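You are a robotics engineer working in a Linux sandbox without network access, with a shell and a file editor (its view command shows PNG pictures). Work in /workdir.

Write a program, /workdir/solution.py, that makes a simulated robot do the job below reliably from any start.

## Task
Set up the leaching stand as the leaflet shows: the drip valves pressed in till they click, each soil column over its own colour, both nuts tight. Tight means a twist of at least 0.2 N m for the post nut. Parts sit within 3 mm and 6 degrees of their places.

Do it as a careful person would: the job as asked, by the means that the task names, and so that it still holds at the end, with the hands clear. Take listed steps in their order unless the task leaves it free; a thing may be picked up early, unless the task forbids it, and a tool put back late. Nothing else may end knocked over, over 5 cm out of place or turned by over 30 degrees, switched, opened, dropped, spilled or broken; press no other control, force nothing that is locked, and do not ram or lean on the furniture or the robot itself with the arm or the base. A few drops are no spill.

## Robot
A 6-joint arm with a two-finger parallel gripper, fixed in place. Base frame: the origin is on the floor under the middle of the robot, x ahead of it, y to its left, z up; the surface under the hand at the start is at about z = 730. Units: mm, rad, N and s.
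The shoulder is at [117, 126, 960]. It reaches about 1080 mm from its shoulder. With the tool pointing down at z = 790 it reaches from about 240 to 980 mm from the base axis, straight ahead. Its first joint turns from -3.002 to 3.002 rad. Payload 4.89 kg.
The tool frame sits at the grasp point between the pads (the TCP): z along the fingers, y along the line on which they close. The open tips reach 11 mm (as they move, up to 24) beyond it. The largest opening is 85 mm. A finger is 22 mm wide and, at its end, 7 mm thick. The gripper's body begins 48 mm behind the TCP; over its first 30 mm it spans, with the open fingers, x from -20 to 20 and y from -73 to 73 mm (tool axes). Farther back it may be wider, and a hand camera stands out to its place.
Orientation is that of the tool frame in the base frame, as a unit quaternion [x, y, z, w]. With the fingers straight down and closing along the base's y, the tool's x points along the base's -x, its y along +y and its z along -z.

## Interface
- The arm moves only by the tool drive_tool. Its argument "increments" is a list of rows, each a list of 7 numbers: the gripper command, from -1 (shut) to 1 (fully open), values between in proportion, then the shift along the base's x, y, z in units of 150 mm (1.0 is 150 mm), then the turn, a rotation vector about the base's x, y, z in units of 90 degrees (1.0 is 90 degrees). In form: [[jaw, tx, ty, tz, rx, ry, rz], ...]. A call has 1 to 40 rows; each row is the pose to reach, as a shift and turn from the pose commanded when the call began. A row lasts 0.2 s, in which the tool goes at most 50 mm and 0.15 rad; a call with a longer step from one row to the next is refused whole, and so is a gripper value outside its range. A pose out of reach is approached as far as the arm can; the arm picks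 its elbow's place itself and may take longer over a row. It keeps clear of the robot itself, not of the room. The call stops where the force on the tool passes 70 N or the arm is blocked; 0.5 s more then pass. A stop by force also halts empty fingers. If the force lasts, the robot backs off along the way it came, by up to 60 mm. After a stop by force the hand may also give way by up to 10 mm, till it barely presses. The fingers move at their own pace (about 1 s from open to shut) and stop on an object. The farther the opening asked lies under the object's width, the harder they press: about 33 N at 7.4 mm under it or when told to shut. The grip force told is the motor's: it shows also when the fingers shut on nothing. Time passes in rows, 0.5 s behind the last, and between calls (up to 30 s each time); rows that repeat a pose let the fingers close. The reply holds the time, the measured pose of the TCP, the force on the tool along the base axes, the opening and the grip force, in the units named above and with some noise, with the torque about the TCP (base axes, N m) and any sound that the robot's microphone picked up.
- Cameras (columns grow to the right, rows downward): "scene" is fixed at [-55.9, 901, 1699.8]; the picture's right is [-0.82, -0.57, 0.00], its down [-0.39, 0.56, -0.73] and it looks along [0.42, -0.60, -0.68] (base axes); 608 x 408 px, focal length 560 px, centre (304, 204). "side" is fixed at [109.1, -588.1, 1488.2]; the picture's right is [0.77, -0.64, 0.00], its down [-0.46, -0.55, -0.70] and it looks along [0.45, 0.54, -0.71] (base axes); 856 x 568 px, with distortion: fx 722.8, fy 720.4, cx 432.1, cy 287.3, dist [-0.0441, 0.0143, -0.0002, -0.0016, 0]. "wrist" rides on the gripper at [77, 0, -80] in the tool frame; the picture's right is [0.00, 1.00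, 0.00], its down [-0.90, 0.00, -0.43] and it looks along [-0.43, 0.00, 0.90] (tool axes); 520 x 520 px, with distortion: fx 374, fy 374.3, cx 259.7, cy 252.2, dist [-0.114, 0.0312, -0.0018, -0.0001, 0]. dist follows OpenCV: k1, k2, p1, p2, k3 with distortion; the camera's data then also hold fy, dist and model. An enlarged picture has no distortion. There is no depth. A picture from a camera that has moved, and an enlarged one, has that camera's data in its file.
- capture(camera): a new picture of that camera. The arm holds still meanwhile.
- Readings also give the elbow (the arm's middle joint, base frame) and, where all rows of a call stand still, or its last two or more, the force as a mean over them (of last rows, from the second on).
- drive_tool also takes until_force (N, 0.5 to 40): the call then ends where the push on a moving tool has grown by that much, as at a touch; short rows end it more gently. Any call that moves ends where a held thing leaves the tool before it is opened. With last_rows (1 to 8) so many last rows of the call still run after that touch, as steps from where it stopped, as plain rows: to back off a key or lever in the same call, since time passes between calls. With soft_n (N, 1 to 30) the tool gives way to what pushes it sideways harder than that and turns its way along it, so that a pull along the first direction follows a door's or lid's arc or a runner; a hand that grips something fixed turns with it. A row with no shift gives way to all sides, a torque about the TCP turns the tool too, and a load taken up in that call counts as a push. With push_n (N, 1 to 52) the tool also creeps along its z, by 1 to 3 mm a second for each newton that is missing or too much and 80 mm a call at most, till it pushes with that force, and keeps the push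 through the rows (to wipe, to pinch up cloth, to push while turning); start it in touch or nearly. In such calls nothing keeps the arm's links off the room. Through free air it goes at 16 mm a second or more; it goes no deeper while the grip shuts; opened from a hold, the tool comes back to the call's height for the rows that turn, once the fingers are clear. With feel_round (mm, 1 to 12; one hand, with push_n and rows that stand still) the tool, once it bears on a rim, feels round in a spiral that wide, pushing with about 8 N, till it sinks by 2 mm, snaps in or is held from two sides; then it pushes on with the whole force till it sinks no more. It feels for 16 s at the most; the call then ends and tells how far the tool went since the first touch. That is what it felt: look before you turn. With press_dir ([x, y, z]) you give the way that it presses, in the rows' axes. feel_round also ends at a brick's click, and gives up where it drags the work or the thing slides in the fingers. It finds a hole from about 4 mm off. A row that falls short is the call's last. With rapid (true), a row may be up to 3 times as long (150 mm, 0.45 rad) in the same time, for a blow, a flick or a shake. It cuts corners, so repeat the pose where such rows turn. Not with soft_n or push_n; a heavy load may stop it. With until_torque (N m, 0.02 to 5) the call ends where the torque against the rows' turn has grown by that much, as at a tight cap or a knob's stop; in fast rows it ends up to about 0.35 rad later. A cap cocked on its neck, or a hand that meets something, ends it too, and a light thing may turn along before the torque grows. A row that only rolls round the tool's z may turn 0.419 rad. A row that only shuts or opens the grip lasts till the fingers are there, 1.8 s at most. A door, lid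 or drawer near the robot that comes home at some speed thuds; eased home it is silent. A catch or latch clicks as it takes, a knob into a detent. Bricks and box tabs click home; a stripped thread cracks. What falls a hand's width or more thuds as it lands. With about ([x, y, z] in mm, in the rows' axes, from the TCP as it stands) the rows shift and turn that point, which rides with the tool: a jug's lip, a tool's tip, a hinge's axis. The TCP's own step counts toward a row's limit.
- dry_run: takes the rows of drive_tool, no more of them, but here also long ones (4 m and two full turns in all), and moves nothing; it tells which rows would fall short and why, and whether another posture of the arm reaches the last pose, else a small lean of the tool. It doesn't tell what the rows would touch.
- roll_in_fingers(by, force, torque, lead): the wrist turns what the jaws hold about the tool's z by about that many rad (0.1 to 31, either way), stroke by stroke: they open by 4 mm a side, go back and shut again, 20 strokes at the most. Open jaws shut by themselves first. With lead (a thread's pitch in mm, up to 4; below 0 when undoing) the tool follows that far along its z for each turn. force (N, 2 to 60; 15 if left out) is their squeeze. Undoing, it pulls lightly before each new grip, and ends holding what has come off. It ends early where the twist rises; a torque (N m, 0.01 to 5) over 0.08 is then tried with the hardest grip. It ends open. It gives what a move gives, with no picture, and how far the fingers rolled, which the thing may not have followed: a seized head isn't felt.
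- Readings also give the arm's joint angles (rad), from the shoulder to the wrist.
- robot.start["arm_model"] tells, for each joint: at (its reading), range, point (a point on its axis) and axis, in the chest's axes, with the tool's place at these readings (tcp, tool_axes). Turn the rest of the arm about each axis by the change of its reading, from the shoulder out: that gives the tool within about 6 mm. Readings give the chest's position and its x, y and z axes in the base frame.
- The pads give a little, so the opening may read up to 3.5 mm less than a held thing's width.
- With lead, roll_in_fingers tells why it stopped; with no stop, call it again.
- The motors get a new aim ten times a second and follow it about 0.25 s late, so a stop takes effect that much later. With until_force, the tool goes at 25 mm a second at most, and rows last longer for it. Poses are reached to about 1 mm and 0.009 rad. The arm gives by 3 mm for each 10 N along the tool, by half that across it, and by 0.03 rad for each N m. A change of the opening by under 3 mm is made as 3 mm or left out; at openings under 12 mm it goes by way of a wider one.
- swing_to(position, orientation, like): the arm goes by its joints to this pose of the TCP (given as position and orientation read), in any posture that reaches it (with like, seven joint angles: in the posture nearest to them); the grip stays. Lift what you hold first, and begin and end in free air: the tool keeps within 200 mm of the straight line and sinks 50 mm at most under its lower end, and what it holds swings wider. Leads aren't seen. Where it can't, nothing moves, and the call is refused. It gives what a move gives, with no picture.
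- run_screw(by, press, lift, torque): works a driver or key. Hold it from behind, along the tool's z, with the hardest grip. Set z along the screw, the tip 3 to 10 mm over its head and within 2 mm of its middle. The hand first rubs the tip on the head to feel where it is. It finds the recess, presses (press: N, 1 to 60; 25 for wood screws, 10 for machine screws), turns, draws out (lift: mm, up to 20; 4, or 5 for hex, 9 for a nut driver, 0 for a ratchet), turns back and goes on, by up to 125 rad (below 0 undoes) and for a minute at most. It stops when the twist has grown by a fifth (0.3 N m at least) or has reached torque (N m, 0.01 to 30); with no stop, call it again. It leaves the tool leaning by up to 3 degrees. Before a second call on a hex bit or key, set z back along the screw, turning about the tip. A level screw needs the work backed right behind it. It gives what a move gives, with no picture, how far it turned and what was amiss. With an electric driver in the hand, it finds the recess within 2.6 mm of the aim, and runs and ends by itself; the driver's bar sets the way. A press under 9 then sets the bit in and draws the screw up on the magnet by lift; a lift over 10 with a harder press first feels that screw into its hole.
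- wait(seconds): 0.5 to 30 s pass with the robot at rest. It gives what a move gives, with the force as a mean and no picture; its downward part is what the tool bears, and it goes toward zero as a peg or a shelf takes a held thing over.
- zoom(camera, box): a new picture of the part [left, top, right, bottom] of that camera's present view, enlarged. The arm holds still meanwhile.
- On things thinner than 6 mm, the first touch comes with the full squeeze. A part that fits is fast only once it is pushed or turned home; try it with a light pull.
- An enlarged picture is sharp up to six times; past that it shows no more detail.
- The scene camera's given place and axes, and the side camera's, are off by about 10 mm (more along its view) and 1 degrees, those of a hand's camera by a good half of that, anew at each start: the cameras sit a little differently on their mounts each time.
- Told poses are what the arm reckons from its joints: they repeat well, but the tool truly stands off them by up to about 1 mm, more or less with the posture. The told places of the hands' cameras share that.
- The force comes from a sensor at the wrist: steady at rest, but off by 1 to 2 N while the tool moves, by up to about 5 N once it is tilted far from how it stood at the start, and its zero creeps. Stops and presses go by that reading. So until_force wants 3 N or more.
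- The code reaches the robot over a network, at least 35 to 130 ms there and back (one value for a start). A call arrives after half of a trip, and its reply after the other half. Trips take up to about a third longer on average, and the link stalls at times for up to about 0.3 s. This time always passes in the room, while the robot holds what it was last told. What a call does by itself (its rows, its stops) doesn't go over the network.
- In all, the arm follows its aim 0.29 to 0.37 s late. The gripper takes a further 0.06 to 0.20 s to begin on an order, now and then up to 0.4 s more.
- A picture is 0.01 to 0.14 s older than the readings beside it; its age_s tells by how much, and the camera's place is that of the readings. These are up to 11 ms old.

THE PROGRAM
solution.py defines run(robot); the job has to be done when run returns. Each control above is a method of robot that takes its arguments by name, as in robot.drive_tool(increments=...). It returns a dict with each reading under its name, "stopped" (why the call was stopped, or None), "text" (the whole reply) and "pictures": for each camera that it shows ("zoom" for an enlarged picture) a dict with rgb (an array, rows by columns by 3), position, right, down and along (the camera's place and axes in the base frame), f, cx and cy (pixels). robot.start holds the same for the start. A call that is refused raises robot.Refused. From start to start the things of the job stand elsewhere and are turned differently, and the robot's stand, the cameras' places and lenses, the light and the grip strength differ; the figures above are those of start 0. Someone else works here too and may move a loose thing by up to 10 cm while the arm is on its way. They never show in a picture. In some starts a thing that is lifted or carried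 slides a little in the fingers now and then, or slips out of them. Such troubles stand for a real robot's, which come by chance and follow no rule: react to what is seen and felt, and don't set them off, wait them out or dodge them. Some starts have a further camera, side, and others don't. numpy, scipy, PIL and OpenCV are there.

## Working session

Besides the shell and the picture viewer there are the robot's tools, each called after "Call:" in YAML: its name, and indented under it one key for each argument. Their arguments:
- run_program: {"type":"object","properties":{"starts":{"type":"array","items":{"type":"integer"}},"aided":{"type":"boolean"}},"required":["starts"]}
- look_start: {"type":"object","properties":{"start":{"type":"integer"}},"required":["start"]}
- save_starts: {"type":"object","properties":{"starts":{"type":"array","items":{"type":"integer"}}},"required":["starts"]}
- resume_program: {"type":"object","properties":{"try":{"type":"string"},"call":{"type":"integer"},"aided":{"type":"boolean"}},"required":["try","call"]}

Start 0 reads:
t: 0.0
position: [497.9, -49.9, 979.0]
orientation: [-0.001, 1.0, 0.0, 0.0]
contact_force: [0.0, 0.0, 0.0]
ft_torque: [0.0, 0.0, 0.0]
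width: 85.2
grasp_force: 0.0
joint angles: [-0.422, -0.087, 0.0, 2.086, 1.998, 1.571, -0.424]
elbow: [28.8, 22.0, 1383.0]
chest position: [-0.1, -0.0, 960.0]
chest axes: [[1.0, 0.0004, 0.0], [-0.0004, 1.0, 0.0], [0.0, 0.0, 1.0]]
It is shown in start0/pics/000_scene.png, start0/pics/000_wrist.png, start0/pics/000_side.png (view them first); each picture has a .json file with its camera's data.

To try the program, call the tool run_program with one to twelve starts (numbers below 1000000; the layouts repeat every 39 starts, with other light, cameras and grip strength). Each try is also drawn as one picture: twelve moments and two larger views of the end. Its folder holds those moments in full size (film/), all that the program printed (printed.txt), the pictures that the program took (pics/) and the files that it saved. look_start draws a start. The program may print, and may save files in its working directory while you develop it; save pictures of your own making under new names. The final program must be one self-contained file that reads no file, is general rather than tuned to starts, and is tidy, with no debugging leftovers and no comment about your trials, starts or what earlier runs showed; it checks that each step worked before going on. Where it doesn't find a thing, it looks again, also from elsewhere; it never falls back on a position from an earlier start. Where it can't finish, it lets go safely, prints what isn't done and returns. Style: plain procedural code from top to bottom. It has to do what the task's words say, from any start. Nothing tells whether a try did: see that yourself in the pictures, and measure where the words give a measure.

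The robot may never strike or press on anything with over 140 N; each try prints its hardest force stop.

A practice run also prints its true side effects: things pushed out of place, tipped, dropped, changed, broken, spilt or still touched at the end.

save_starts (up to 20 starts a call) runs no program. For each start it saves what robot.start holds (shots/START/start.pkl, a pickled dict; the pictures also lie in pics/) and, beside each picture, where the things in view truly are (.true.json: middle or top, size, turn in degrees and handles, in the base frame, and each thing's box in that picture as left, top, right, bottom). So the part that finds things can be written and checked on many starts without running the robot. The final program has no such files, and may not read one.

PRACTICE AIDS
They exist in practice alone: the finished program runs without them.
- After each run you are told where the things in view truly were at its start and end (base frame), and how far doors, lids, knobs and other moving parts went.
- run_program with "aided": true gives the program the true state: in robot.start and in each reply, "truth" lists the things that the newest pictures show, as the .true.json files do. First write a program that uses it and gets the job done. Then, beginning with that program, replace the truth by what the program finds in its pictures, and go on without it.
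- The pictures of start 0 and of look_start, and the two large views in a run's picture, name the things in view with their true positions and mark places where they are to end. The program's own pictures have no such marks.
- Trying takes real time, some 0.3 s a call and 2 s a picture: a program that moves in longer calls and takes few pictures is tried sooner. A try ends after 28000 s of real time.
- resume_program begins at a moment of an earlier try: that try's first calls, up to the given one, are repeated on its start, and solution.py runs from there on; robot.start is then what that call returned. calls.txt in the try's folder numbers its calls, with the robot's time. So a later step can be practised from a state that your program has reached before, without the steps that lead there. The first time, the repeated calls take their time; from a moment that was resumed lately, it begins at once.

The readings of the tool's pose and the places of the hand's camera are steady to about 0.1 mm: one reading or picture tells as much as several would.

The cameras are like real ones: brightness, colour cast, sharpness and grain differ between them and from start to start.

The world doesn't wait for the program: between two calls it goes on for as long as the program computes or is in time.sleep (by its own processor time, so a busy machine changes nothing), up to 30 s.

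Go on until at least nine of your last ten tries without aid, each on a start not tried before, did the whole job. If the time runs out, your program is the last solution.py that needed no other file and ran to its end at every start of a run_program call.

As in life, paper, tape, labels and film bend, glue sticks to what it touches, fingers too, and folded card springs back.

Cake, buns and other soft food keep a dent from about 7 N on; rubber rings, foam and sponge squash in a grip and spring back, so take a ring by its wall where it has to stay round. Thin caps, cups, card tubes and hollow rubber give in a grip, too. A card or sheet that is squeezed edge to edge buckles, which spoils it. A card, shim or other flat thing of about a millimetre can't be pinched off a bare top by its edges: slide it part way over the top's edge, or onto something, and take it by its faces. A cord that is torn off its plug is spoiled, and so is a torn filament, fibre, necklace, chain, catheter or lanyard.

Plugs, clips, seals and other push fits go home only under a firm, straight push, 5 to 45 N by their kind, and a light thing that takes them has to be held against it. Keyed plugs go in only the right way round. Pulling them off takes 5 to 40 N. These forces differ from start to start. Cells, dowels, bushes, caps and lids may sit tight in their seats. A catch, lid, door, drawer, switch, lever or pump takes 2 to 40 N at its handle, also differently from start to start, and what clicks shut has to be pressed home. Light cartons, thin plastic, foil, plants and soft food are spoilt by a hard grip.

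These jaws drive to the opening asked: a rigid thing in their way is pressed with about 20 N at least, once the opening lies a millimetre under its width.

```bash
cd /workdir; ls -laR . | head -50; for f in start0/pics/*.json; do echo $f; cat $f; echo; done; nproc; free -g; python3 -c "import cv2, scipy, numpy; print(cv2.__version__, scipy.__version__, numpy.__version__)"
```

```text
.:
total 16
drwxr-xr-x  4 agent agent 4096 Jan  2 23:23 .
drwxr-xr-x 22 root  root  4096 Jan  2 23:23 ..
drwxr-xr-x  2 agent agent 4096 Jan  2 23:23 pics
drwxr-xr-x  3 agent agent 4096 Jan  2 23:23 start0

./pics:
total 8
drwxr-xr-x 2 agent agent 4096 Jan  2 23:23 .
drwxr-xr-x 4 agent agent 4096 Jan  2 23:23 ..

./start0:
total 12
drwxr-xr-x 3 agent agent 4096 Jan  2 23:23 .
drwxr-xr-x 4 agent agent 4096 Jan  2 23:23 ..
drwxr-xr-x 2 agent agent 4096 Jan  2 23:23 pics

./start0/pics:
total 1496
drwxr-xr-x 2 agent agent   4096 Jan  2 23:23 .
drwxr-xr-x 3 agent agent   4096 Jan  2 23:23 ..
-rw-r--r-- 1 agent agent    197 Jan  1  1970 000_scene.json
-rw-r--r-- 1 agent agent 434865 Jan  1  1970 000_scene.png
-rw-r--r-- 1 agent agent    277 Jan  1  1970 000_side.json
-rw-r--r-- 1 agent agent 650875 Jan  1  1970 000_side.png
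-rw-r--r-- 1 agent agent    273 Jan  1  1970 000_wrist.json
-rw-r--r-- 1 agent agent 420859 Jan  1  1970 000_wrist.png
start0/pics/000_scene.json
{"position": [-55.9, 901.0, 1699.8], "right": [-0.8194, -0.5733, 0.0], "down": [-0.3921, 0.5604, -0.7296], "along": [0.4182, -0.5978, -0.6839], "f": 560.5, "cx": 304.0, "cy": 204.0, "age_s": 0.038}
start0/pics/000_side.json
{"position": [109.1, -588.1, 1488.2], "right": [0.7668, -0.6418, 0.0], "down": [-0.4563, -0.5451, -0.7033], "along": [0.4514, 0.5393, -0.7109], "f": 722.8, "cx": 432.1, "cy": 287.3, "fy": 720.4, "dist": [-0.0441, 0.0143, -0.0002, -0.0016, 0], "model": "radial", "age_s": 0.036}
start0/pics/000_wrist.json
{"position": [421.1, -50.7, 1058.9], "right": [-0.0009, 1.0, -0.0001], "down": [0.9027, 0.0009, 0.4303], "along": [0.4303, 0.0003, -0.9027], "f": 374.0, "cx": 259.7, "cy": 252.2, "fy": 374.3, "dist": [-0.114, 0.0312, -0.0018, -0.0001, 0], "model": "radial", "age_s": 0.029}
2
               total        used        free      shared  buff/cache   available
Mem:               3           0           3           0           0           3
Swap:              0           0           0
4.12.0 1.16.1 2.3.5
```

View /workdir/start0/pics/000_scene.png

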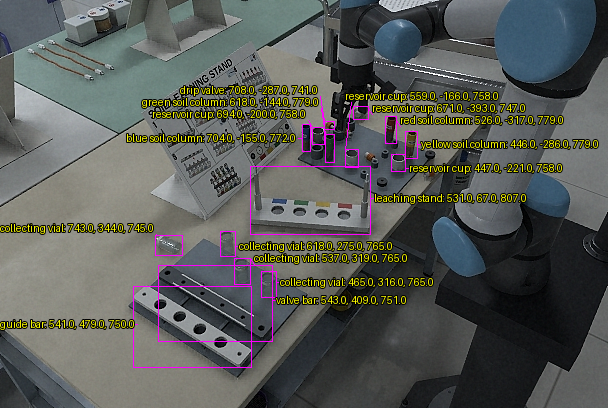

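View /workdir/start0/pics/000_wrist.png

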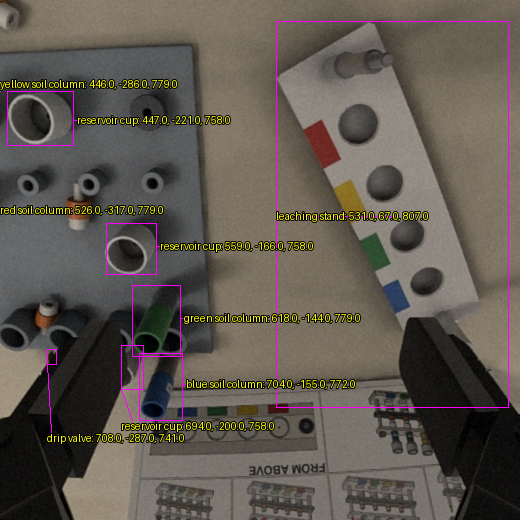

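View /workdir/start0/pics/000_side.png

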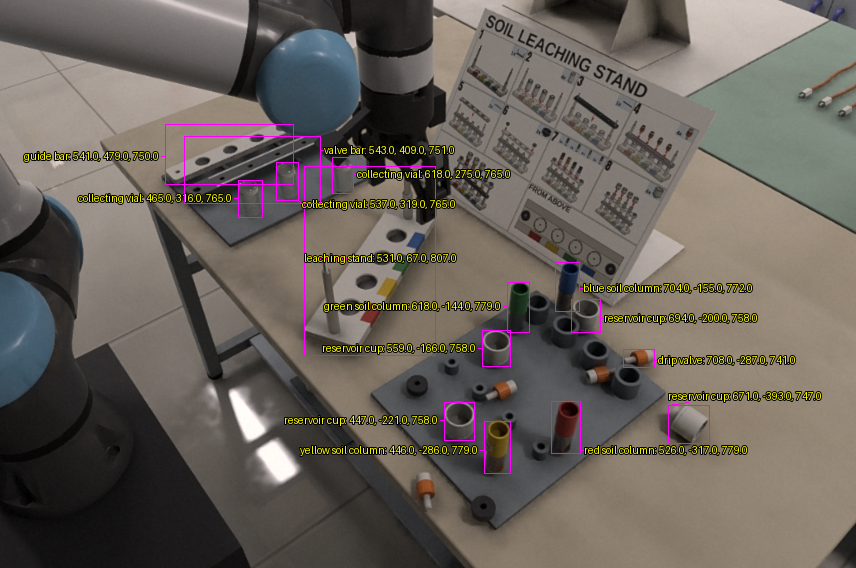

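Call:
save_starts:
  starts: [0,1,2,3,4,5,6,7,8,9,10,11,12,13,14,15,16,17,18,19]

```text
shots/0: start.pkl, pics/000_scene.true.json, pics/000_wrist.true.json, pics/000_side.true.json
shots/1: start.pkl, pics/000_scene.true.json, pics/000_wrist.true.json, pics/000_side.true.json
shots/2: start.pkl, pics/000_scene.true.json, pics/000_wrist.true.json, pics/000_side.true.json
shots/3: start.pkl, pics/000_scene.true.json, pics/000_wrist.true.json, pics/000_side.true.json
shots/4: start.pkl, pics/000_scene.true.json, pics/000_wrist.true.json, pics/000_side.true.json
shots/5: start.pkl, pics/000_scene.true.json, pics/000_wrist.true.json, pics/000_side.true.json
shots/6: start.pkl, pics/000_scene.true.json, pics/000_wrist.true.json, pics/000_side.true.json
shots/7: start.pkl, pics/000_scene.true.json, pics/000_wrist.true.json, pics/000_side.true.json
shots/8: start.pkl, pics/000_scene.true.json, pics/000_wrist.true.json, pics/000_side.true.json
shots/9: start.pkl, pics/000_scene.true.json, pics/000_wrist.true.json, pics/000_side.true.json
shots/10: start.pkl, pics/000_scene.true.json, pics/000_wrist.true.json, pics/000_side.true.json
shots/11: start.pkl, pics/000_scene.true.json, pics/000_wrist.true.json, pics/000_side.true.json
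shots/12: start.pkl, pics/000_scene.true.json, pics/000_wrist.true.json, pics/000_side.true.json
shots/13: start.pkl, pics/000_scene.true.json, pics/000_wrist.true.json, pics/000_side.true.json
shots/14: start.pkl, pics/000_scene.true.json, pics/000_wrist.true.json, pics/000_side.true.json
shots/15: start.pkl, pics/000_scene.true.json, pics/000_wrist.true.json, pics/000_side.true.json
shots/16: start.pkl, pics/000_scene.true.json, pics/000_wrist.true.json, pics/000_side.true.json
shots/17: start.pkl, pics/000_scene.true.json, pics/000_wrist.true.json, pics/000_side.true.json
shots/18: start.pkl, pics/000_scene.true.json, pics/000_wrist.true.json, pics/000_side.true.json
shots/19: start.pkl, pics/000_scene.true.json, pics/000_wrist.true.json, pics/000_side.true.json
```

```bash
cd /workdir; ls -R shots | head -30; for f in shots/0/pics/*.true.json; do echo $f; cat $f; echo; done
```

```text
shots:
0
1
10
11
12
13
14
15
16
17
18
19
2
3
4
5
6
7
8
9

shots/0:
pics
start.pkl

shots/0/pics:
000_scene.json
000_scene.png
000_scene.true.json
shots/0/pics/000_scene.true.json
{"time_s": 0.0, "things": [{"name": "leaching stand", "centre": [531.0, 67.0, 807.0], "size": [290.0, 80.0, 155.0], "yaw": 29.0, "tilt": 0, "foot_top_z": [730.0, 885.0], "box": [250, 166, 370, 234]}, {"name": "collecting vial", "centre": [465.0, 316.0, 765.0], "size": [30.0, 30.0, 55.0], "yaw": 14.0, "tilt": 0, "foot_top_z": [738.0, 793.0], "box": [261, 271, 276, 297]}, {"name": "collecting vial", "centre": [537.0, 319.0, 765.0], "size": [30.0, 30.0, 55.0], "yaw": 46.0, "tilt": 0, "foot_top_z": [738.0, 793.0], "box": [234, 258, 250, 284]}, {"name": "collecting vial", "centre": [743.0, 344.0, 745.0], "size": [30.0, 30.0, 55.0], "yaw": 96.0, "tilt": 91, "foot_top_z": [729.0, 760.0], "box": [155, 235, 182, 255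]}, {"name": "collecting vial", "centre": [618.0, 275.0, 765.0], "size": [30.0, 30.0, 55.0], "yaw": -165.0, "tilt": 0, "foot_top_z": [738.0, 793.0], "box": [220, 231, 235, 256]}, {"name": "valve bar", "centre": [543.0, 409.0, 751.0], "size": [290.0, 36.0, 12.0], "yaw": 2.0, "tilt": 0, "foot_top_z": [745.0, 757.0], "box": [158, 265, 272, 341]}, {"name": "guide bar", "centre": [541.0, 479.0, 750.0], "size": [290.0, 40.0, 10.0], "yaw": 2.0, "tilt": 0, "foot_top_z": [745.0, 755.0], "box": [133, 286, 251, 367]}, {"name": "red soil column", "centre": [526.0, -317.0, 779.0], "size": [24.0, 24.0, 83.0], "yaw": 156.0, "tilt": 0, "foot_top_z": [738.0, 821.0], "box": [385, 116, 396, 143]}, {"name": "reservoir cup", "centre": [447.0, -221.0, 758.0], "size": [36.0, 36.0, 40.0], "yaw": -97.0, "tilt": 0, "foot_top_z": [738.0, 778.0], "box": [391, 154, 405, 171]}, {"name": "yellow soil column", "centre": [446.0, -286.0, 779.0], "size": [24.0, 24.0, 83.0], "yaw": -135.0, "tilt": 0, "foot_top_z": [738.0, 821.0], "box": [405, 131, 417, 158]}, {"name": "reservoir cup", "centre": [694.0, -200.0, 758.0], "size": [36.0, 36.0, 40.0], "yaw": 84.0, "tilt": 0, "foot_top_z": [738.0, 778.0], "box": [312, 127, 324, 144]}, {"name": "green soil column", "centre": [618.0, -144.0, 779.0], "size": [24.0, 24.0, 83.0], "yaw": 90.0, "tilt": 0, "foot_top_z": [738.0, 821.0], "box": [325, 134, 334, 162]}, {"name": "reservoir cup", "centre": [559.0, -166.0, 758.0], "size": [36.0, 36.0, 40.0], "yaw": 163.0, "tilt": 0, "foot_top_z": [738.0, 778.0], "box": [345, 149, 358, 167]}, {"name": "blue soil column", "centre": [704.0, -155.0, 772.0], "size": [24.0, 24.0, 83.0], "yaw": 160.0, "tilt": 0, "foot_top_z": [730.0, 813.0], "box": [302, 124, 310, 151]}, {"name": "reservoir cup", "centre": [671.0, -393.0, 747.0], "size":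 [36.0, 36.0, 40.0], "yaw": 5.0, "tilt": 90, "foot_top_z": [725.0, 769.0], "box": [353, 106, 368, 119]}, {"name": "drip valve", "centre": [708.0, -287.0, 741.0], "size": [20.0, 20.0, 42.0], "yaw": 71.0, "tilt": 96, "foot_top_z": [726.0, 755.0], "box": [324, 121, 334, 129]}]}
shots/0/pics/000_side.true.json
{"time_s": 0.0, "things": [{"name": "leaching stand", "centre": [531.0, 67.0, 807.0], "size": [290.0, 80.0, 155.0], "yaw": 29.0, "tilt": 0, "foot_top_z": [730.0, 885.0], "box": [304, 166, 435, 355]}, {"name": "collecting vial", "centre": [465.0, 316.0, 765.0], "size": [30.0, 30.0, 55.0], "yaw": 14.0, "tilt": 0, "foot_top_z": [738.0, 793.0], "box": [238, 180, 262, 217]}, {"name": "collecting vial", "centre": [537.0, 319.0, 765.0], "size": [30.0, 30.0, 55.0], "yaw": 46.0, "tilt": 0, "foot_top_z": [738.0, 793.0], "box": [276, 162, 298, 200]}, {"name": "collecting vial", "centre": [743.0, 344.0, 745.0], "size": [30.0, 30.0, 55.0], "yaw": 96.0, "tilt": 91, "foot_top_z": [729.0, 760.0]}, {"name": "collecting vial", "centre": [618.0, 275.0, 765.0], "size": [30.0, 30.0, 55.0], "yaw": -165.0, "tilt": 0, "foot_top_z": [738.0, 793.0], "box": [332, 157, 353, 193]}, {"name": "valve bar", "centre": [543.0, 409.0, 751.0], "size": [290.0, 36.0, 12.0], "yaw": 2.0, "tilt": 0, "foot_top_z": [745.0, 757.0], "box": [184, 136, 320, 203]}, {"name": "guide bar", "centre": [541.0, 479.0, 750.0], "size": [290.0, 40.0, 10.0], "yaw": 2.0, "tilt": 0, "foot_top_z": [745.0, 755.0], "box": [165, 124, 293, 184]}, {"name": "red soil column", "centre": [526.0, -317.0, 779.0], "size": [24.0, 24.0, 83.0], "yaw": 156.0, "tilt": 0, "foot_top_z": [738.0, 821.0], "box": [551, 401, 580, 453]}, {"name": "reservoir cup", "centre": [447.0, -221.0, 758.0], "size": [36.0, 36.0, 40.0], "yaw": -97.0, "tilt": 0, "foot_top_z":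 [738.0, 778.0], "box": [444, 402, 474, 440]}, {"name": "yellow soil column", "centre": [446.0, -286.0, 779.0], "size": [24.0, 24.0, 83.0], "yaw": -135.0, "tilt": 0, "foot_top_z": [738.0, 821.0], "box": [484, 421, 510, 473]}, {"name": "reservoir cup", "centre": [694.0, -200.0, 758.0], "size": [36.0, 36.0, 40.0], "yaw": 84.0, "tilt": 0, "foot_top_z": [738.0, 778.0], "box": [571, 299, 600, 332]}, {"name": "green soil column", "centre": [618.0, -144.0, 779.0], "size": [24.0, 24.0, 83.0], "yaw": 90.0, "tilt": 0, "foot_top_z": [738.0, 821.0], "box": [507, 282, 529, 332]}, {"name": "reservoir cup", "centre": [559.0, -166.0, 758.0], "size": [36.0, 36.0, 40.0], "yaw": 163.0, "tilt": 0, "foot_top_z": [738.0, 778.0], "box": [482, 330, 510, 366]}, {"name": "blue soil column", "centre": [704.0, -155.0, 772.0], "size": [24.0, 24.0, 83.0], "yaw": 160.0, "tilt": 0, "foot_top_z": [730.0, 813.0], "box": [555, 262, 579, 311]}, {"name": "reservoir cup", "centre": [671.0, -393.0, 747.0], "size": [36.0, 36.0, 40.0], "yaw": 5.0, "tilt": 90, "foot_top_z": [725.0, 769.0], "box": [668, 405, 709, 443]}, {"name": "drip valve", "centre": [708.0, -287.0, 741.0], "size": [20.0, 20.0, 42.0], "yaw": 71.0, "tilt": 96, "foot_top_z": [726.0, 755.0], "box": [623, 349, 654, 367]}]}
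shots/0/pics/000_wrist.true.json
{"time_s": 0.0, "things": [{"name": "leaching stand", "centre": [531.0, 67.0, 807.0], "size": [290.0, 80.0, 155.0], "yaw": 29.0, "tilt": 0, "foot_top_z": [730.0, 885.0], "box": [276, 21, 508, 407]}, {"name": "collecting vial", "centre": [465.0, 316.0, 765.0], "size": [30.0, 30.0, 55.0], "yaw": 14.0, "tilt": 0, "foot_top_z": [738.0, 793.0]}, {"name": "collecting vial", "centre": [537.0, 319.0, 765.0], "size": [30.0, 30.0, 55.0], "yaw": 46.0, "tilt": 0, "foot_top_z": [738.0, 793.0]}, {"name": "collecting vial", "centre": [743.0, 344.0, 745.0], "size": [30.0, 30.0, 55.0], "yaw": 96.0, "tilt": 91, "foot_top_z": [729.0, 760.0]}, {"name": "collecting vial", "centre": [618.0, 275.0, 765.0], "size": [30.0, 30.0, 55.0], "yaw": -165.0, "tilt": 0, "foot_top_z": [738.0, 793.0]}, {"name": "valve bar", "centre": [543.0, 409.0, 751.0], "size": [290.0, 36.0, 12.0], "yaw": 2.0, "tilt": 0, "foot_top_z": [745.0, 757.0]}, {"name": "guide bar", "centre": [541.0, 479.0, 750.0], "size": [290.0, 40.0, 10.0], "yaw": 2.0, "tilt": 0, "foot_top_z": [745.0, 755.0]}, {"name": "red soil column", "centre": [526.0, -317.0, 779.0], "size": [24.0, 24.0, 83.0], "yaw": 156.0, "tilt": 0, "foot_top_z": [738.0, 821.0], "box": [-22, 200, -14, 223]}, {"name": "reservoir cup", "centre": [447.0, -221.0, 758.0], "size": [36.0, 36.0, 40.0], "yaw": -97.0, "tilt": 0, "foot_top_z": [738.0, 778.0], "box": [7, 91, 73, 145]}, {"name": "yellow soil column", "centre": [446.0, -286.0, 779.0], "size": [24.0, 24.0, 83.0], "yaw": -135.0, "tilt": 0, "foot_top_z": [738.0, 821.0], "box": [-20, 105, -7, 134]}, {"name": "reservoir cup", "centre": [694.0, -200.0, 758.0], "size": [36.0, 36.0, 40.0], "yaw": 84.0, "tilt": 0, "foot_top_z": [738.0, 778.0], "box": [121, 345, 143, 389]}, {"name": "green soil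 column", "centre": [618.0, -144.0, 779.0], "size": [24.0, 24.0, 83.0], "yaw": 90.0, "tilt": 0, "foot_top_z": [738.0, 821.0], "box": [132, 285, 180, 356]}, {"name": "reservoir cup", "centre": [559.0, -166.0, 758.0], "size": [36.0, 36.0, 40.0], "yaw": 163.0, "tilt": 0, "foot_top_z": [738.0, 778.0], "box": [106, 223, 156, 274]}, {"name": "blue soil column", "centre": [704.0, -155.0, 772.0], "size": [24.0, 24.0, 83.0], "yaw": 160.0, "tilt": 0, "foot_top_z": [730.0, 813.0], "box": [139, 353, 182, 420]}, {"name": "reservoir cup", "centre": [671.0, -393.0, 747.0], "size": [36.0, 36.0, 40.0], "yaw": 5.0, "tilt": 90, "foot_top_z": [725.0, 769.0]}, {"name": "drip valve", "centre": [708.0, -287.0, 741.0], "size": [20.0, 20.0, 42.0], "yaw": 71.0, "tilt": 96, "foot_top_z": [726.0, 755.0], "box": [47, 349, 56, 364]}]}
```

Call:
save_starts:
  starts: [20,21,22,23,24,25]

```text
shots/20: start.pkl, pics/000_scene.true.json, pics/000_wrist.true.json, pics/000_side.true.json
shots/21: start.pkl, pics/000_scene.true.json, pics/000_wrist.true.json, pics/000_side.true.json
shots/22: start.pkl, pics/000_scene.true.json, pics/000_wrist.true.json, pics/000_side.true.json
shots/23: start.pkl, pics/000_scene.true.json, pics/000_wrist.true.json, pics/000_side.true.json
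shots/24: start.pkl, pics/000_scene.true.json, pics/000_wrist.true.json, pics/000_side.true.json
shots/25: start.pkl, pics/000_scene.true.json, pics/000_wrist.true.json, pics/000_side.true.json
```

```bash
cd /workdir; python3 -c "
import pickle, json, glob
s=pickle.load(open('shots/0/start.pkl','rb'))
for k,v in s.items():
    if k!='pictures': print(k, v)
for k,v in s['pictures'].items():
    print(k, {a:(b if a!='rgb' else b.shape) for a,b in v.items()})
for i in range(20):
    seen={}
    for f in glob.glob(f'shots/{i}/pics/*.true.json'):
        for t in json.load(open(f))['things']:
            seen[(t['name'],tuple(t['centre']))]=t
    print('---',i)
    for k,t in sorted(seen.items()):
        if i<6: print(t['name'],t['centre'],t['size'],t['yaw'],t['tilt'],t['foot_top_z'], [x for x in t if x not in ('name','centre','size','yaw','tilt','foot_top_z','box')])
"

```

```text
stopped None
text t: 0.0
position: [497.9, -49.9, 979.0]
orientation: [-0.001, 1.0, 0.0, 0.0]
contact_force: [0.0, 0.0, 0.0]
ft_torque: [0.0, 0.0, 0.0]
width: 85.2
grasp_force: 0.0
joint angles: [-0.422, -0.087, 0.0, 2.086, 1.998, 1.571, -0.424]
elbow: [28.8, 22.0, 1383.0]
chest position: [-0.1, -0.0, 960.0]
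chest axes: [[1.0, 0.0004, 0.0], [-0.0004, 1.0, 0.0], [0.0, 0.0, 1.0]]
t 0.0
position [497.9, -49.9, 979.0]
orientation [-0.001, 1.0, 0.0, 0.0]
contact_force [0.0, 0.0, 0.0]
ft_torque [0.0, 0.0, 0.0]
width 85.2
grasp_force 0.0
joint angles [-0.422, -0.087, 0.0, 2.086, 1.998, 1.571, -0.424]
elbow [28.8, 22.0, 1383.0]
chest position [-0.1, -0.0, 960.0]
chest axes [[1.0, 0.0004, 0.0], [-0.0004, 1.0, 0.0], [0.0, 0.0, 1.0]]
arm_model {'at': [-0.42307, -0.08762, 0.0, 2.08549, 1.99823, 1.57097, -0.42412], 'range': [[-2.96706, 2.96706], [-1.65806, 1.95477], [0.0, 0.0], [0.03491, 2.86234], [-1.15192, 4.76475], [-2.96706, 2.96706], [-3.05433, 3.05433]], 'point': [[60.0, 0.0, 0.0], [116.7, 125.8, 0.0], [116.7, 125.8, 0.0], [28.9, 21.7, 423.4], [354.3, -124.9, 261.0], [406.4, -9.1, 261.0], [497.7, -50.1, 161.1]], 'axis': [[0.0, 0.0, 1.0], [0.4106, 0.9118, 0.0], [0.0, 0.0, 0.0], [0.4106, 0.9118, 0.0], [-0.4106, -0.9118, 0.0], [-0.9118, 0.4106, -0.0005], [0.0004, -0.0003, -1.0]], 'slides': [False, False, False, False, False, False, False], 'tcp': [497.7, -50.2, 19.0], 'tool_axes': [[-1.0, -0.0009, -0.0004], [-0.0009, 1.0, -0.0003], [0.0004, -0.0003, -1.0]]}
scene {'position': array([ -55.9,  901. , 1699.8]), 'right': array([-0.8194, -0.5733,  0.    ]), 'down': array([-0.3921,  0.5604, -0.7296]), 'along': array([ 0.4182, -0.5978, -0.6839]), 'f': 560.5, 'cx': 304.0, 'cy': 204.0, 'age_s': 0.038, 'rgb': (408, 608, 3)}
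wrist {'position': array([ 421.1,  -50.7, 1058.9]), 'right': array([-9.e-04,  1.e+00, -1.e-04]), 'down': array([9.027e-01, 9.000e-04, 4.303e-01]), 'along': array([ 4.303e-01,  3.000e-04, -9.027e-01]), 'f': 374.0, 'cx': 259.7, 'cy': 252.2, 'fy': 374.3, 'dist': array([-1.14e-01,  3.12e-02, -1.80e-03, -1.00e-04,  0.00e+00]), 'model': 'radial', 'age_s': 0.029, 'rgb': (520, 520, 3)}
side {'position': array([ 109.1, -588.1, 1488.2]), 'right': array([ 0.7668, -0.6418,  0.    ]), 'down': array([-0.4563, -0.5451, -0.7033]), 'along': array([ 0.4514,  0.5393, -0.7109]), 'f': 722.8, 'cx': 432.1, 'cy': 287.3, 'fy': 720.4, 'dist': array([-0.0441,  0.0143, -0.0002, -0.0016,  0.    ]), 'model': 'radial', 'age_s': 0.036, 'rgb': (568, 856, 3)}
--- 0
blue soil column [704.0, -155.0, 772.0] [24.0, 24.0, 83.0] 160.0 0 [730.0, 813.0] []
collecting vial [465.0, 316.0, 765.0] [30.0, 30.0, 55.0] 14.0 0 [738.0, 793.0] []
collecting vial [537.0, 319.0, 765.0] [30.0, 30.0, 55.0] 46.0 0 [738.0, 793.0] []
collecting vial [618.0, 275.0, 765.0] [30.0, 30.0, 55.0] -165.0 0 [738.0, 793.0] []
collecting vial [743.0, 344.0, 745.0] [30.0, 30.0, 55.0] 96.0 91 [729.0, 760.0] []
drip valve [708.0, -287.0, 741.0] [20.0, 20.0, 42.0] 71.0 96 [726.0, 755.0] []
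green soil column [618.0, -144.0, 779.0] [24.0, 24.0, 83.0] 90.0 0 [738.0, 821.0] []
guide bar [541.0, 479.0, 750.0] [290.0, 40.0, 10.0] 2.0 0 [745.0, 755.0] []
leaching stand [531.0, 67.0, 807.0] [290.0, 80.0, 155.0] 29.0 0 [730.0, 885.0] []
red soil column [526.0, -317.0, 779.0] [24.0, 24.0, 83.0] 156.0 0 [738.0, 821.0] []
reservoir cup [447.0, -221.0, 758.0] [36.0, 36.0, 40.0] -97.0 0 [738.0, 778.0] []
reservoir cup [559.0, -166.0, 758.0] [36.0, 36.0, 40.0] 163.0 0 [738.0, 778.0] []
reservoir cup [671.0, -393.0, 747.0] [36.0, 36.0, 40.0] 5.0 90 [725.0, 769.0] []
reservoir cup [694.0, -200.0, 758.0] [36.0, 36.0, 40.0] 84.0 0 [738.0, 778.0] []
valve bar [543.0, 409.0, 751.0] [290.0, 36.0, 12.0] 2.0 0 [745.0, 757.0] []
yellow soil column [446.0, -286.0, 779.0] [24.0, 24.0, 83.0] -135.0 0 [738.0, 821.0] []
--- 1
blue soil column [451.0, -395.0, 779.0] [24.0, 24.0, 83.0] 100.0 0 [738.0, 821.0] []
collecting vial [423.0, 186.0, 765.0] [30.0, 30.0, 55.0] 162.0 0 [738.0, 793.0] []
collecting vial [556.0, 214.0, 765.0] [30.0, 30.0, 55.0] 47.0 0 [738.0, 793.0] []
collecting vial [620.0, 252.0, 765.0] [30.0, 30.0, 55.0] 43.0 0 [738.0, 793.0] []
collecting vial [731.0, 256.0, 745.0] [30.0, 30.0, 55.0] -92.0 90 [723.0, 766.0] []
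drip valve [641.0, -293.0, 748.0] [20.0, 20.0, 42.0] 3.0 90 [735.0, 760.0] []
green soil column [709.0, -189.0, 772.0] [24.0, 24.0, 83.0] -8.0 0 [730.0, 813.0] []
guide bar [533.0, 385.0, 750.0] [290.0, 40.0, 10.0] 0.0 0 [745.0, 755.0] []
leaching stand [563.0, -18.0, 807.0] [290.0, 80.0, 155.0] -136.0 0 [730.0, 885.0] []
red soil column [692.0, -316.0, 779.0] [24.0, 24.0, 83.0] -26.0 0 [738.0, 821.0] []
reservoir cup [403.0, -365.0, 758.0] [36.0, 36.0, 40.0] -99.0 0 [738.0, 778.0] []
reservoir cup [474.0, -337.0, 758.0] [36.0, 36.0, 40.0] -116.0 0 [738.0, 778.0] []
reservoir cup [477.0, -269.0, 758.0] [36.0, 36.0, 40.0] -74.0 0 [738.0, 778.0] []
reservoir cup [580.0, -212.0, 758.0] [36.0, 36.0, 40.0] -90.0 0 [738.0, 778.0] []
valve bar [533.0, 315.0, 751.0] [290.0, 36.0, 12.0] 0.0 0 [745.0, 757.0] []
yellow soil column [390.0, -239.0, 772.0] [24.0, 24.0, 83.0] 78.0 0 [730.0, 813.0] []
--- 2
blue soil column [669.0, -200.0, 779.0] [24.0, 24.0, 83.0] 174.0 0 [738.0, 821.0] []
collecting vial [628.0, 360.0, 765.0] [30.0, 30.0, 55.0] 152.0 0 [738.0, 793.0] []
collecting vial [717.0, 244.0, 745.0] [30.0, 30.0, 55.0] 0.0 91 [723.0, 766.0] []
collecting vial [820.0, 336.0, 765.0] [30.0, 30.0, 55.0] -180.0 0 [738.0, 793.0] []
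collecting vial [873.0, 293.0, 765.0] [30.0, 30.0, 55.0] 158.0 0 [738.0, 793.0] []
drip valve [658.0, -109.0, 748.0] [20.0, 20.0, 42.0] -8.0 90 [736.0, 760.0] []
green soil column [898.0, -328.0, 772.0] [24.0, 24.0, 83.0] -49.0 0 [730.0, 813.0] []
guide bar [723.0, 490.0, 750.0] [290.0, 40.0, 10.0] 3.0 0 [745.0, 755.0] []
leaching stand [740.0, 82.0, 807.0] [290.0, 80.0, 155.0] 178.0 0 [730.0, 885.0] []
red soil column [824.0, -328.0, 772.0] [24.0, 24.0, 83.0] 138.0 0 [730.0, 813.0] []
reservoir cup [769.0, -318.0, 758.0] [36.0, 36.0, 40.0] 28.0 0 [738.0, 778.0] []
reservoir cup [780.0, -229.0, 758.0] [36.0, 36.0, 40.0] -90.0 0 [738.0, 778.0] []
reservoir cup [780.0, -171.0, 758.0] [36.0, 36.0, 40.0] -90.0 0 [738.0, 778.0] []
reservoir cup [948.0, -103.0, 748.0] [36.0, 36.0, 40.0] 93.0 90 [724.0, 772.0] []
valve bar [727.0, 420.0, 751.0] [290.0, 36.0, 12.0] 3.0 0 [745.0, 757.0] []
yellow soil column [857.0, -88.0, 779.0] [24.0, 24.0, 83.0] 170.0 0 [738.0, 821.0] []
--- 3
blue soil column [645.0, -381.0, 779.0] [24.0, 24.0, 83.0] -165.0 0 [738.0, 821.0] []
collecting vial [458.0, 200.0, 744.0] [30.0, 30.0, 55.0] 95.0 91 [729.0, 760.0] []
collecting vial [576.0, 182.0, 765.0] [30.0, 30.0, 55.0] 80.0 0 [738.0, 793.0] []
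collecting vial [650.0, 220.0, 765.0] [30.0, 30.0, 55.0] 11.0 0 [738.0, 793.0] []
collecting vial [702.0, 221.0, 765.0] [30.0, 30.0, 55.0] -70.0 0 [738.0, 793.0] []
drip valve [522.0, -303.0, 748.0] [20.0, 20.0, 42.0] 6.0 90 [735.0, 760.0] []
green soil column [604.0, -189.0, 779.0] [24.0, 24.0, 83.0] 18.0 0 [738.0, 821.0] []
guide bar [637.0, 392.0, 750.0] [290.0, 40.0, 10.0] 6.0 0 [745.0, 755.0] []
leaching stand [643.0, 12.0, 807.0] [290.0, 80.0, 155.0] 169.0 0 [730.0, 885.0] []
red soil column [739.0, -173.0, 772.0] [24.0, 24.0, 83.0] -74.0 0 [730.0, 813.0] []
reservoir cup [589.0, -414.0, 758.0] [36.0, 36.0, 40.0] -163.0 0 [738.0, 778.0] []
reservoir cup [657.0, -300.0, 758.0] [36.0, 36.0, 40.0] -163.0 0 [738.0, 778.0] []
reservoir cup [704.0, -400.0, 758.0] [36.0, 36.0, 40.0] -49.0 0 [738.0, 778.0] []
reservoir cup [777.0, -462.0, 747.0] [36.0, 36.0, 40.0] 178.0 90 [725.0, 769.0] []
valve bar [644.0, 323.0, 751.0] [290.0, 36.0, 12.0] 6.0 0 [745.0, 757.0] []
yellow soil column [790.0, -197.0, 779.0] [24.0, 24.0, 83.0] -114.0 0 [738.0, 821.0] []
--- 4
blue soil column [704.0, -383.0, 772.0] [24.0, 24.0, 83.0] 139.0 0 [730.0, 813.0] []
collecting vial [488.0, 138.0, 745.0] [30.0, 30.0, 55.0] 178.0 90 [723.0, 766.0] []
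collecting vial [503.0, 256.0, 765.0] [30.0, 30.0, 55.0] -41.0 0 [738.0, 793.0] []
collecting vial [627.0, 138.0, 744.0] [30.0, 30.0, 55.0] 4.0 90 [726.0, 763.0] []
collecting vial [703.0, 231.0, 765.0] [30.0, 30.0, 55.0] 8.0 0 [738.0, 793.0] []
drip valve [409.0, -319.0, 748.0] [20.0, 20.0, 42.0] 95.0 92 [735.0, 761.0] []
green soil column [430.0, -182.0, 779.0] [24.0, 24.0, 83.0] 153.0 0 [738.0, 821.0] []
guide bar [545.0, 382.0, 750.0] [290.0, 40.0, 10.0] 4.0 0 [745.0, 755.0] []
leaching stand [548.0, 5.0, 807.0] [290.0, 80.0, 155.0] -2.0 0 [730.0, 885.0] []
red soil column [708.0, -305.0, 772.0] [24.0, 24.0, 83.0] -84.0 0 [730.0, 813.0] []
reservoir cup [427.0, -409.0, 758.0] [36.0, 36.0, 40.0] 32.0 0 [738.0, 778.0] []
reservoir cup [548.0, -262.0, 758.0] [36.0, 36.0, 40.0] -78.0 0 [738.0, 778.0] []
reservoir cup [580.0, -387.0, 758.0] [36.0, 36.0, 40.0] -90.0 0 [738.0, 778.0] []
reservoir cup [609.0, -184.0, 758.0] [36.0, 36.0, 40.0] -26.0 0 [738.0, 778.0] []
valve bar [550.0, 312.0, 751.0] [290.0, 36.0, 12.0] 4.0 0 [745.0, 757.0] []
yellow soil column [504.0, -193.0, 779.0] [24.0, 24.0, 83.0] -94.0 0 [738.0, 821.0] []
--- 5
blue soil column [620.0, -274.0, 779.0] [24.0, 24.0, 83.0] -8.0 0 [738.0, 821.0] []
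collecting vial [539.0, 279.0, 745.0] [30.0, 30.0, 55.0] 180.0 90 [728.0, 762.0] []
collecting vial [551.0, 386.0, 765.0] [30.0, 30.0, 55.0] -42.0 0 [738.0, 793.0] []
collecting vial [629.0, 362.0, 765.0] [30.0, 30.0, 55.0] -177.0 0 [738.0, 793.0] []
collecting vial [770.0, 367.0, 765.0] [30.0, 30.0, 55.0] -55.0 0 [738.0, 793.0] []
drip valve [561.0, -182.0, 748.0] [20.0, 20.0, 42.0] 104.0 90 [735.0, 760.0] []
green soil column [808.0, -77.0, 772.0] [24.0, 24.0, 83.0] 27.0 0 [730.0, 813.0] []
guide bar [653.0, 515.0, 750.0] [290.0, 40.0, 10.0] -5.0 0 [745.0, 755.0] []
leaching stand [709.0, 107.0, 807.0] [290.0, 80.0, 155.0] 92.0 0 [730.0, 885.0] []
red soil column [659.0, -223.0, 779.0] [24.0, 24.0, 83.0] -10.0 0 [738.0, 821.0] []
reservoir cup [507.0, -141.0, 758.0] [36.0, 36.0, 40.0] -34.0 0 [738.0, 778.0] []
reservoir cup [511.0, -81.0, 758.0] [36.0, 36.0, 40.0] -90.0 0 [738.0, 778.0] []
reservoir cup [637.0, -128.0, 758.0] [36.0, 36.0, 40.0] 147.0 0 [738.0, 778.0] []
reservoir cup [776.0, -278.0, 758.0] [36.0, 36.0, 40.0] 104.0 0 [738.0, 778.0] []
valve bar [647.0, 445.0, 751.0] [290.0, 36.0, 12.0] -5.0 0 [745.0, 757.0] []
yellow soil column [807.0, -208.0, 772.0] [24.0, 24.0, 83.0] -27.0 0 [730.0, 813.0] []
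--- 6
--- 7
--- 8
--- 9
--- 10
--- 11
--- 12
--- 13
--- 14
--- 15
--- 16
--- 17
--- 18
--- 19
```

```bash
cd /workdir; cat > solution.py <<'EOF'
import numpy as np, cv2
def run(robot):
    def sv(n, r):
        for k,p in r['pictures'].items():
            cv2.imwrite(f'{n}_{k}.png', p['rgb'][:,:,::-1]); print(n,k,p['rgb'].shape,{a:b for a,b in p.items() if a!='rgb'})
    sv('a', robot.zoom(camera='side', box=[420,0,720,310]))
    sv('b', robot.zoom(camera='side', box=[440,20,590,170]))
    sv('c', robot.zoom(camera='side', box=[550,60,700,210]))
    sv('d', robot.zoom(camera='side', box=[430,110,580,260]))
    sv('e', robot.zoom(camera='side', box=[510,150,660,300]))
    r = robot.zoom(camera='wrist', box=[0,0,520,520]); sv('f', r)
    print(r['text']); print(r.get('truth'))
    r = robot.zoom(camera='wrist', box=[0,80,200,280]); sv('g', r)
    print(r['text']); print(r.get('truth'))
EOF
python3 -c "
import cv2, numpy as np
ims=[cv2.imread(f'shots/{i}/pics/000_side.png') for i in range(1,7)]
print([i.shape for i in ims])
ims=[cv2.resize(i,(856,568)) for i in ims]
cv2.imwrite('pics/m.png', np.vstack([np.hstack(ims[0:2]),np.hstack(ims[2:4]),np.hstack(ims[4:6])]))
"
```

```text
[(568, 856, 3), (568, 856, 3), (568, 856, 3), (568, 856, 3), (568, 856, 3), (568, 856, 3)]
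```

Call:
run_program:
  starts: [0]
  aided: true

```text
start 0: the program ran to its end; ended at 1 s after 7 calls; force stops 0; side effects: none; picture: runs/003_start0/film.png
truly, at the start (base frame, mm): leaching stand middle [531.0, 67.0, 807.0], turned 29.0 degrees; collecting vial middle [465.0, 316.0, 765.0], turned 14.0 degrees; collecting vial middle [537.0, 319.0, 765.0], turned 46.0 degrees; collecting vial middle [743.0, 344.0, 745.0], turned 96.0 degrees; collecting vial middle [618.0, 275.0, 765.0], turned -165.0 degrees; valve bar middle [543.0, 409.0, 751.0], turned 2.0 degrees; guide bar middle [541.0, 479.0, 750.0], turned 2.0 degrees; red soil column middle [526.0, -317.0, 779.0], turned 156.0 degrees; reservoir cup middle [447.0, -221.0, 758.0], turned -97.0 degrees; yellow soil column middle [446.0, -286.0, 779.0], turned -135.0 degrees; reservoir cup middle [694.0, -200.0, 758.0], turned 84.0 degrees; green soil column middle [618.0, -144.0, 779.0], turned 90.0 degrees; reservoir cup middle [559.0, -166.0, 758.0], turned 163.0 degrees; blue soil column middle [704.0, -155.0, 772.0], turned 160.0 degrees; reservoir cup middle [671.0, -393.0, 747.0], turned 5.0 degrees; drip valve middle [708.0, -287.0, 741.0], turned 71.0 degrees
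truly, at the end (base frame, mm): leaching stand middle [531.0, 67.0, 807.0], turned 29.0 degrees; collecting vial middle [465.0, 316.0, 765.0], turned 14.0 degrees; collecting vial middle [537.0, 319.0, 765.0], turned 46.0 degrees; collecting vial middle [743.0, 344.0, 745.0], turned 96.0 degrees; collecting vial middle [618.0, 275.0, 765.0], turned -165.0 degrees; valve bar middle [543.0, 409.0, 751.0], turned 2.0 degrees; guide bar middle [541.0, 479.0, 750.0], turned 2.0 degrees; red soil column middle [526.0, -317.0, 779.0], turned 156.0 degrees; reservoir cup middle [447.0, -221.0, 758.0], turned -97.0 degrees; yellow soil column middle [446.0, -286.0, 779.0], turned -135.0 degrees; reservoir cup middle [694.0, -200.0, 758.0], turned 84.0 degrees; green soil column middle [618.0, -144.0, 779.0], turned 90.0 degrees; reservoir cup middle [559.0, -166.0, 758.0], turned 163.0 degrees; blue soil column middle [704.0, -155.0, 772.0], turned 160.0 degrees; reservoir cup middle [671.0, -393.0, 747.0], turned 5.0 degrees; drip valve middle [708.0, -287.0, 741.0], turned 71.0 degrees
rray([9.027e-01, 5.000e-04, 4.303e-01]), 'along': array([ 4.303e-01,  1.000e-04, -9.027e-01]), 'f': 887.7, 'cx': 662.3, 'cy': 443.3, 'age_s': 0.039}
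2.37 times; it has an f, cx and cy of its own
[{'name': 'leaching stand', 'centre': [531.0, 67.0, 807.0], 'size': [290.0, 80.0, 155.0], 'yaw': 29.0, 'tilt': 0, 'foot_top_z': [730.0, 885.0]}, {'name': 'collecting vial', 'centre': [465.0, 316.0, 765.0], 'size': [30.0, 30.0, 55.0], 'yaw': 14.0, 'tilt': 0, 'foot_top_z': [738.0, 793.0]}, {'name': 'collecting vial', 'centre': [537.0, 319.0, 765.0], 'size': [30.0, 30.0, 55.0], 'yaw': 46.0, 'tilt': 0, 'foot_top_z': [738.0, 793.0]}, {'name': 'collecting vial', 'centre': [743.0, 344.0, 745.0], 'size': [30.0, 30.0, 55.0], 'yaw': 96.0, 'tilt': 91, 'foot_top_z': [729.0, 760.0]}, {'name': 'collecting vial', 'centre': [618.0, 275.0, 765.0], 'size': [30.0, 30.0, 55.0], 'yaw': -165.0, 'tilt': 0, 'foot_top_z': [738.0, 793.0]}, {'name': 'valve bar', 'centre': [543.0, 409.0, 751.0], 'size': [290.0, 36.0, 12.0], 'yaw': 2.0, 'tilt': 0, 'foot_top_z': [745.0, 757.0]}, {'name': 'guide bar', 'centre': [541.0, 479.0, 750.0], 'size': [290.0, 40.0, 10.0], 'yaw': 2.0, 'tilt': 0, 'foot_top_z': [745.0, 755.0]}, {'name': 'red soil column', 'centre': [526.0, -317.0, 779.0], 'size': [24.0, 24.0, 83.0], 'yaw': 156.0, 'tilt': 0, 'foot_top_z': [738.0, 821.0]}, {'name': 'reservoir cup', 'centre': [447.0, -221.0, 758.0], 'size': [36.0, 36.0, 40.0], 'yaw': -97.0, 'tilt': 0, 'foot_top_z': [738.0, 778.0]}, {'name': 'yellow soil column', 'centre': [446.0, -286.0, 779.0], 'size': [24.0, 24.0, 83.0], 'yaw': -135.0, 'tilt': 0, 'foot_top_z': [738.0, 821.0]}, {'name': 'reservoir cup', 'centre': [694.0, -200.0, 758.0], 'size': [36.0, 36.0, 40.0], 'yaw': 84.0, 'tilt': 0, 'foot_top_z': [738.0, 778.0]}, {'name': 'green soil column', 'centre': [618.0, -144.0, 779.0], 'size': [24.0, 24.0, 83.0], 'yaw': 90.0, 'tilt': 0, 'foot_top_z': [738.0, 821.0]}, {'name': 'reservoir cup',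 'centre': [559.0, -166.0, 758.0], 'size': [36.0, 36.0, 40.0], 'yaw': 163.0, 'tilt': 0, 'foot_top_z': [738.0, 778.0]}, {'name': 'blue soil column', 'centre': [704.0, -155.0, 772.0], 'size': [24.0, 24.0, 83.0], 'yaw': 160.0, 'tilt': 0, 'foot_top_z': [730.0, 813.0]}, {'name': 'reservoir cup', 'centre': [671.0, -393.0, 747.0], 'size': [36.0, 36.0, 40.0], 'yaw': 5.0, 'tilt': 90, 'foot_top_z': [725.0, 769.0]}, {'name': 'drip valve', 'centre': [708.0, -287.0, 741.0], 'size': [20.0, 20.0, 42.0], 'yaw': 71.0, 'tilt': 96, 'foot_top_z': [726.0, 755.0]}]
```

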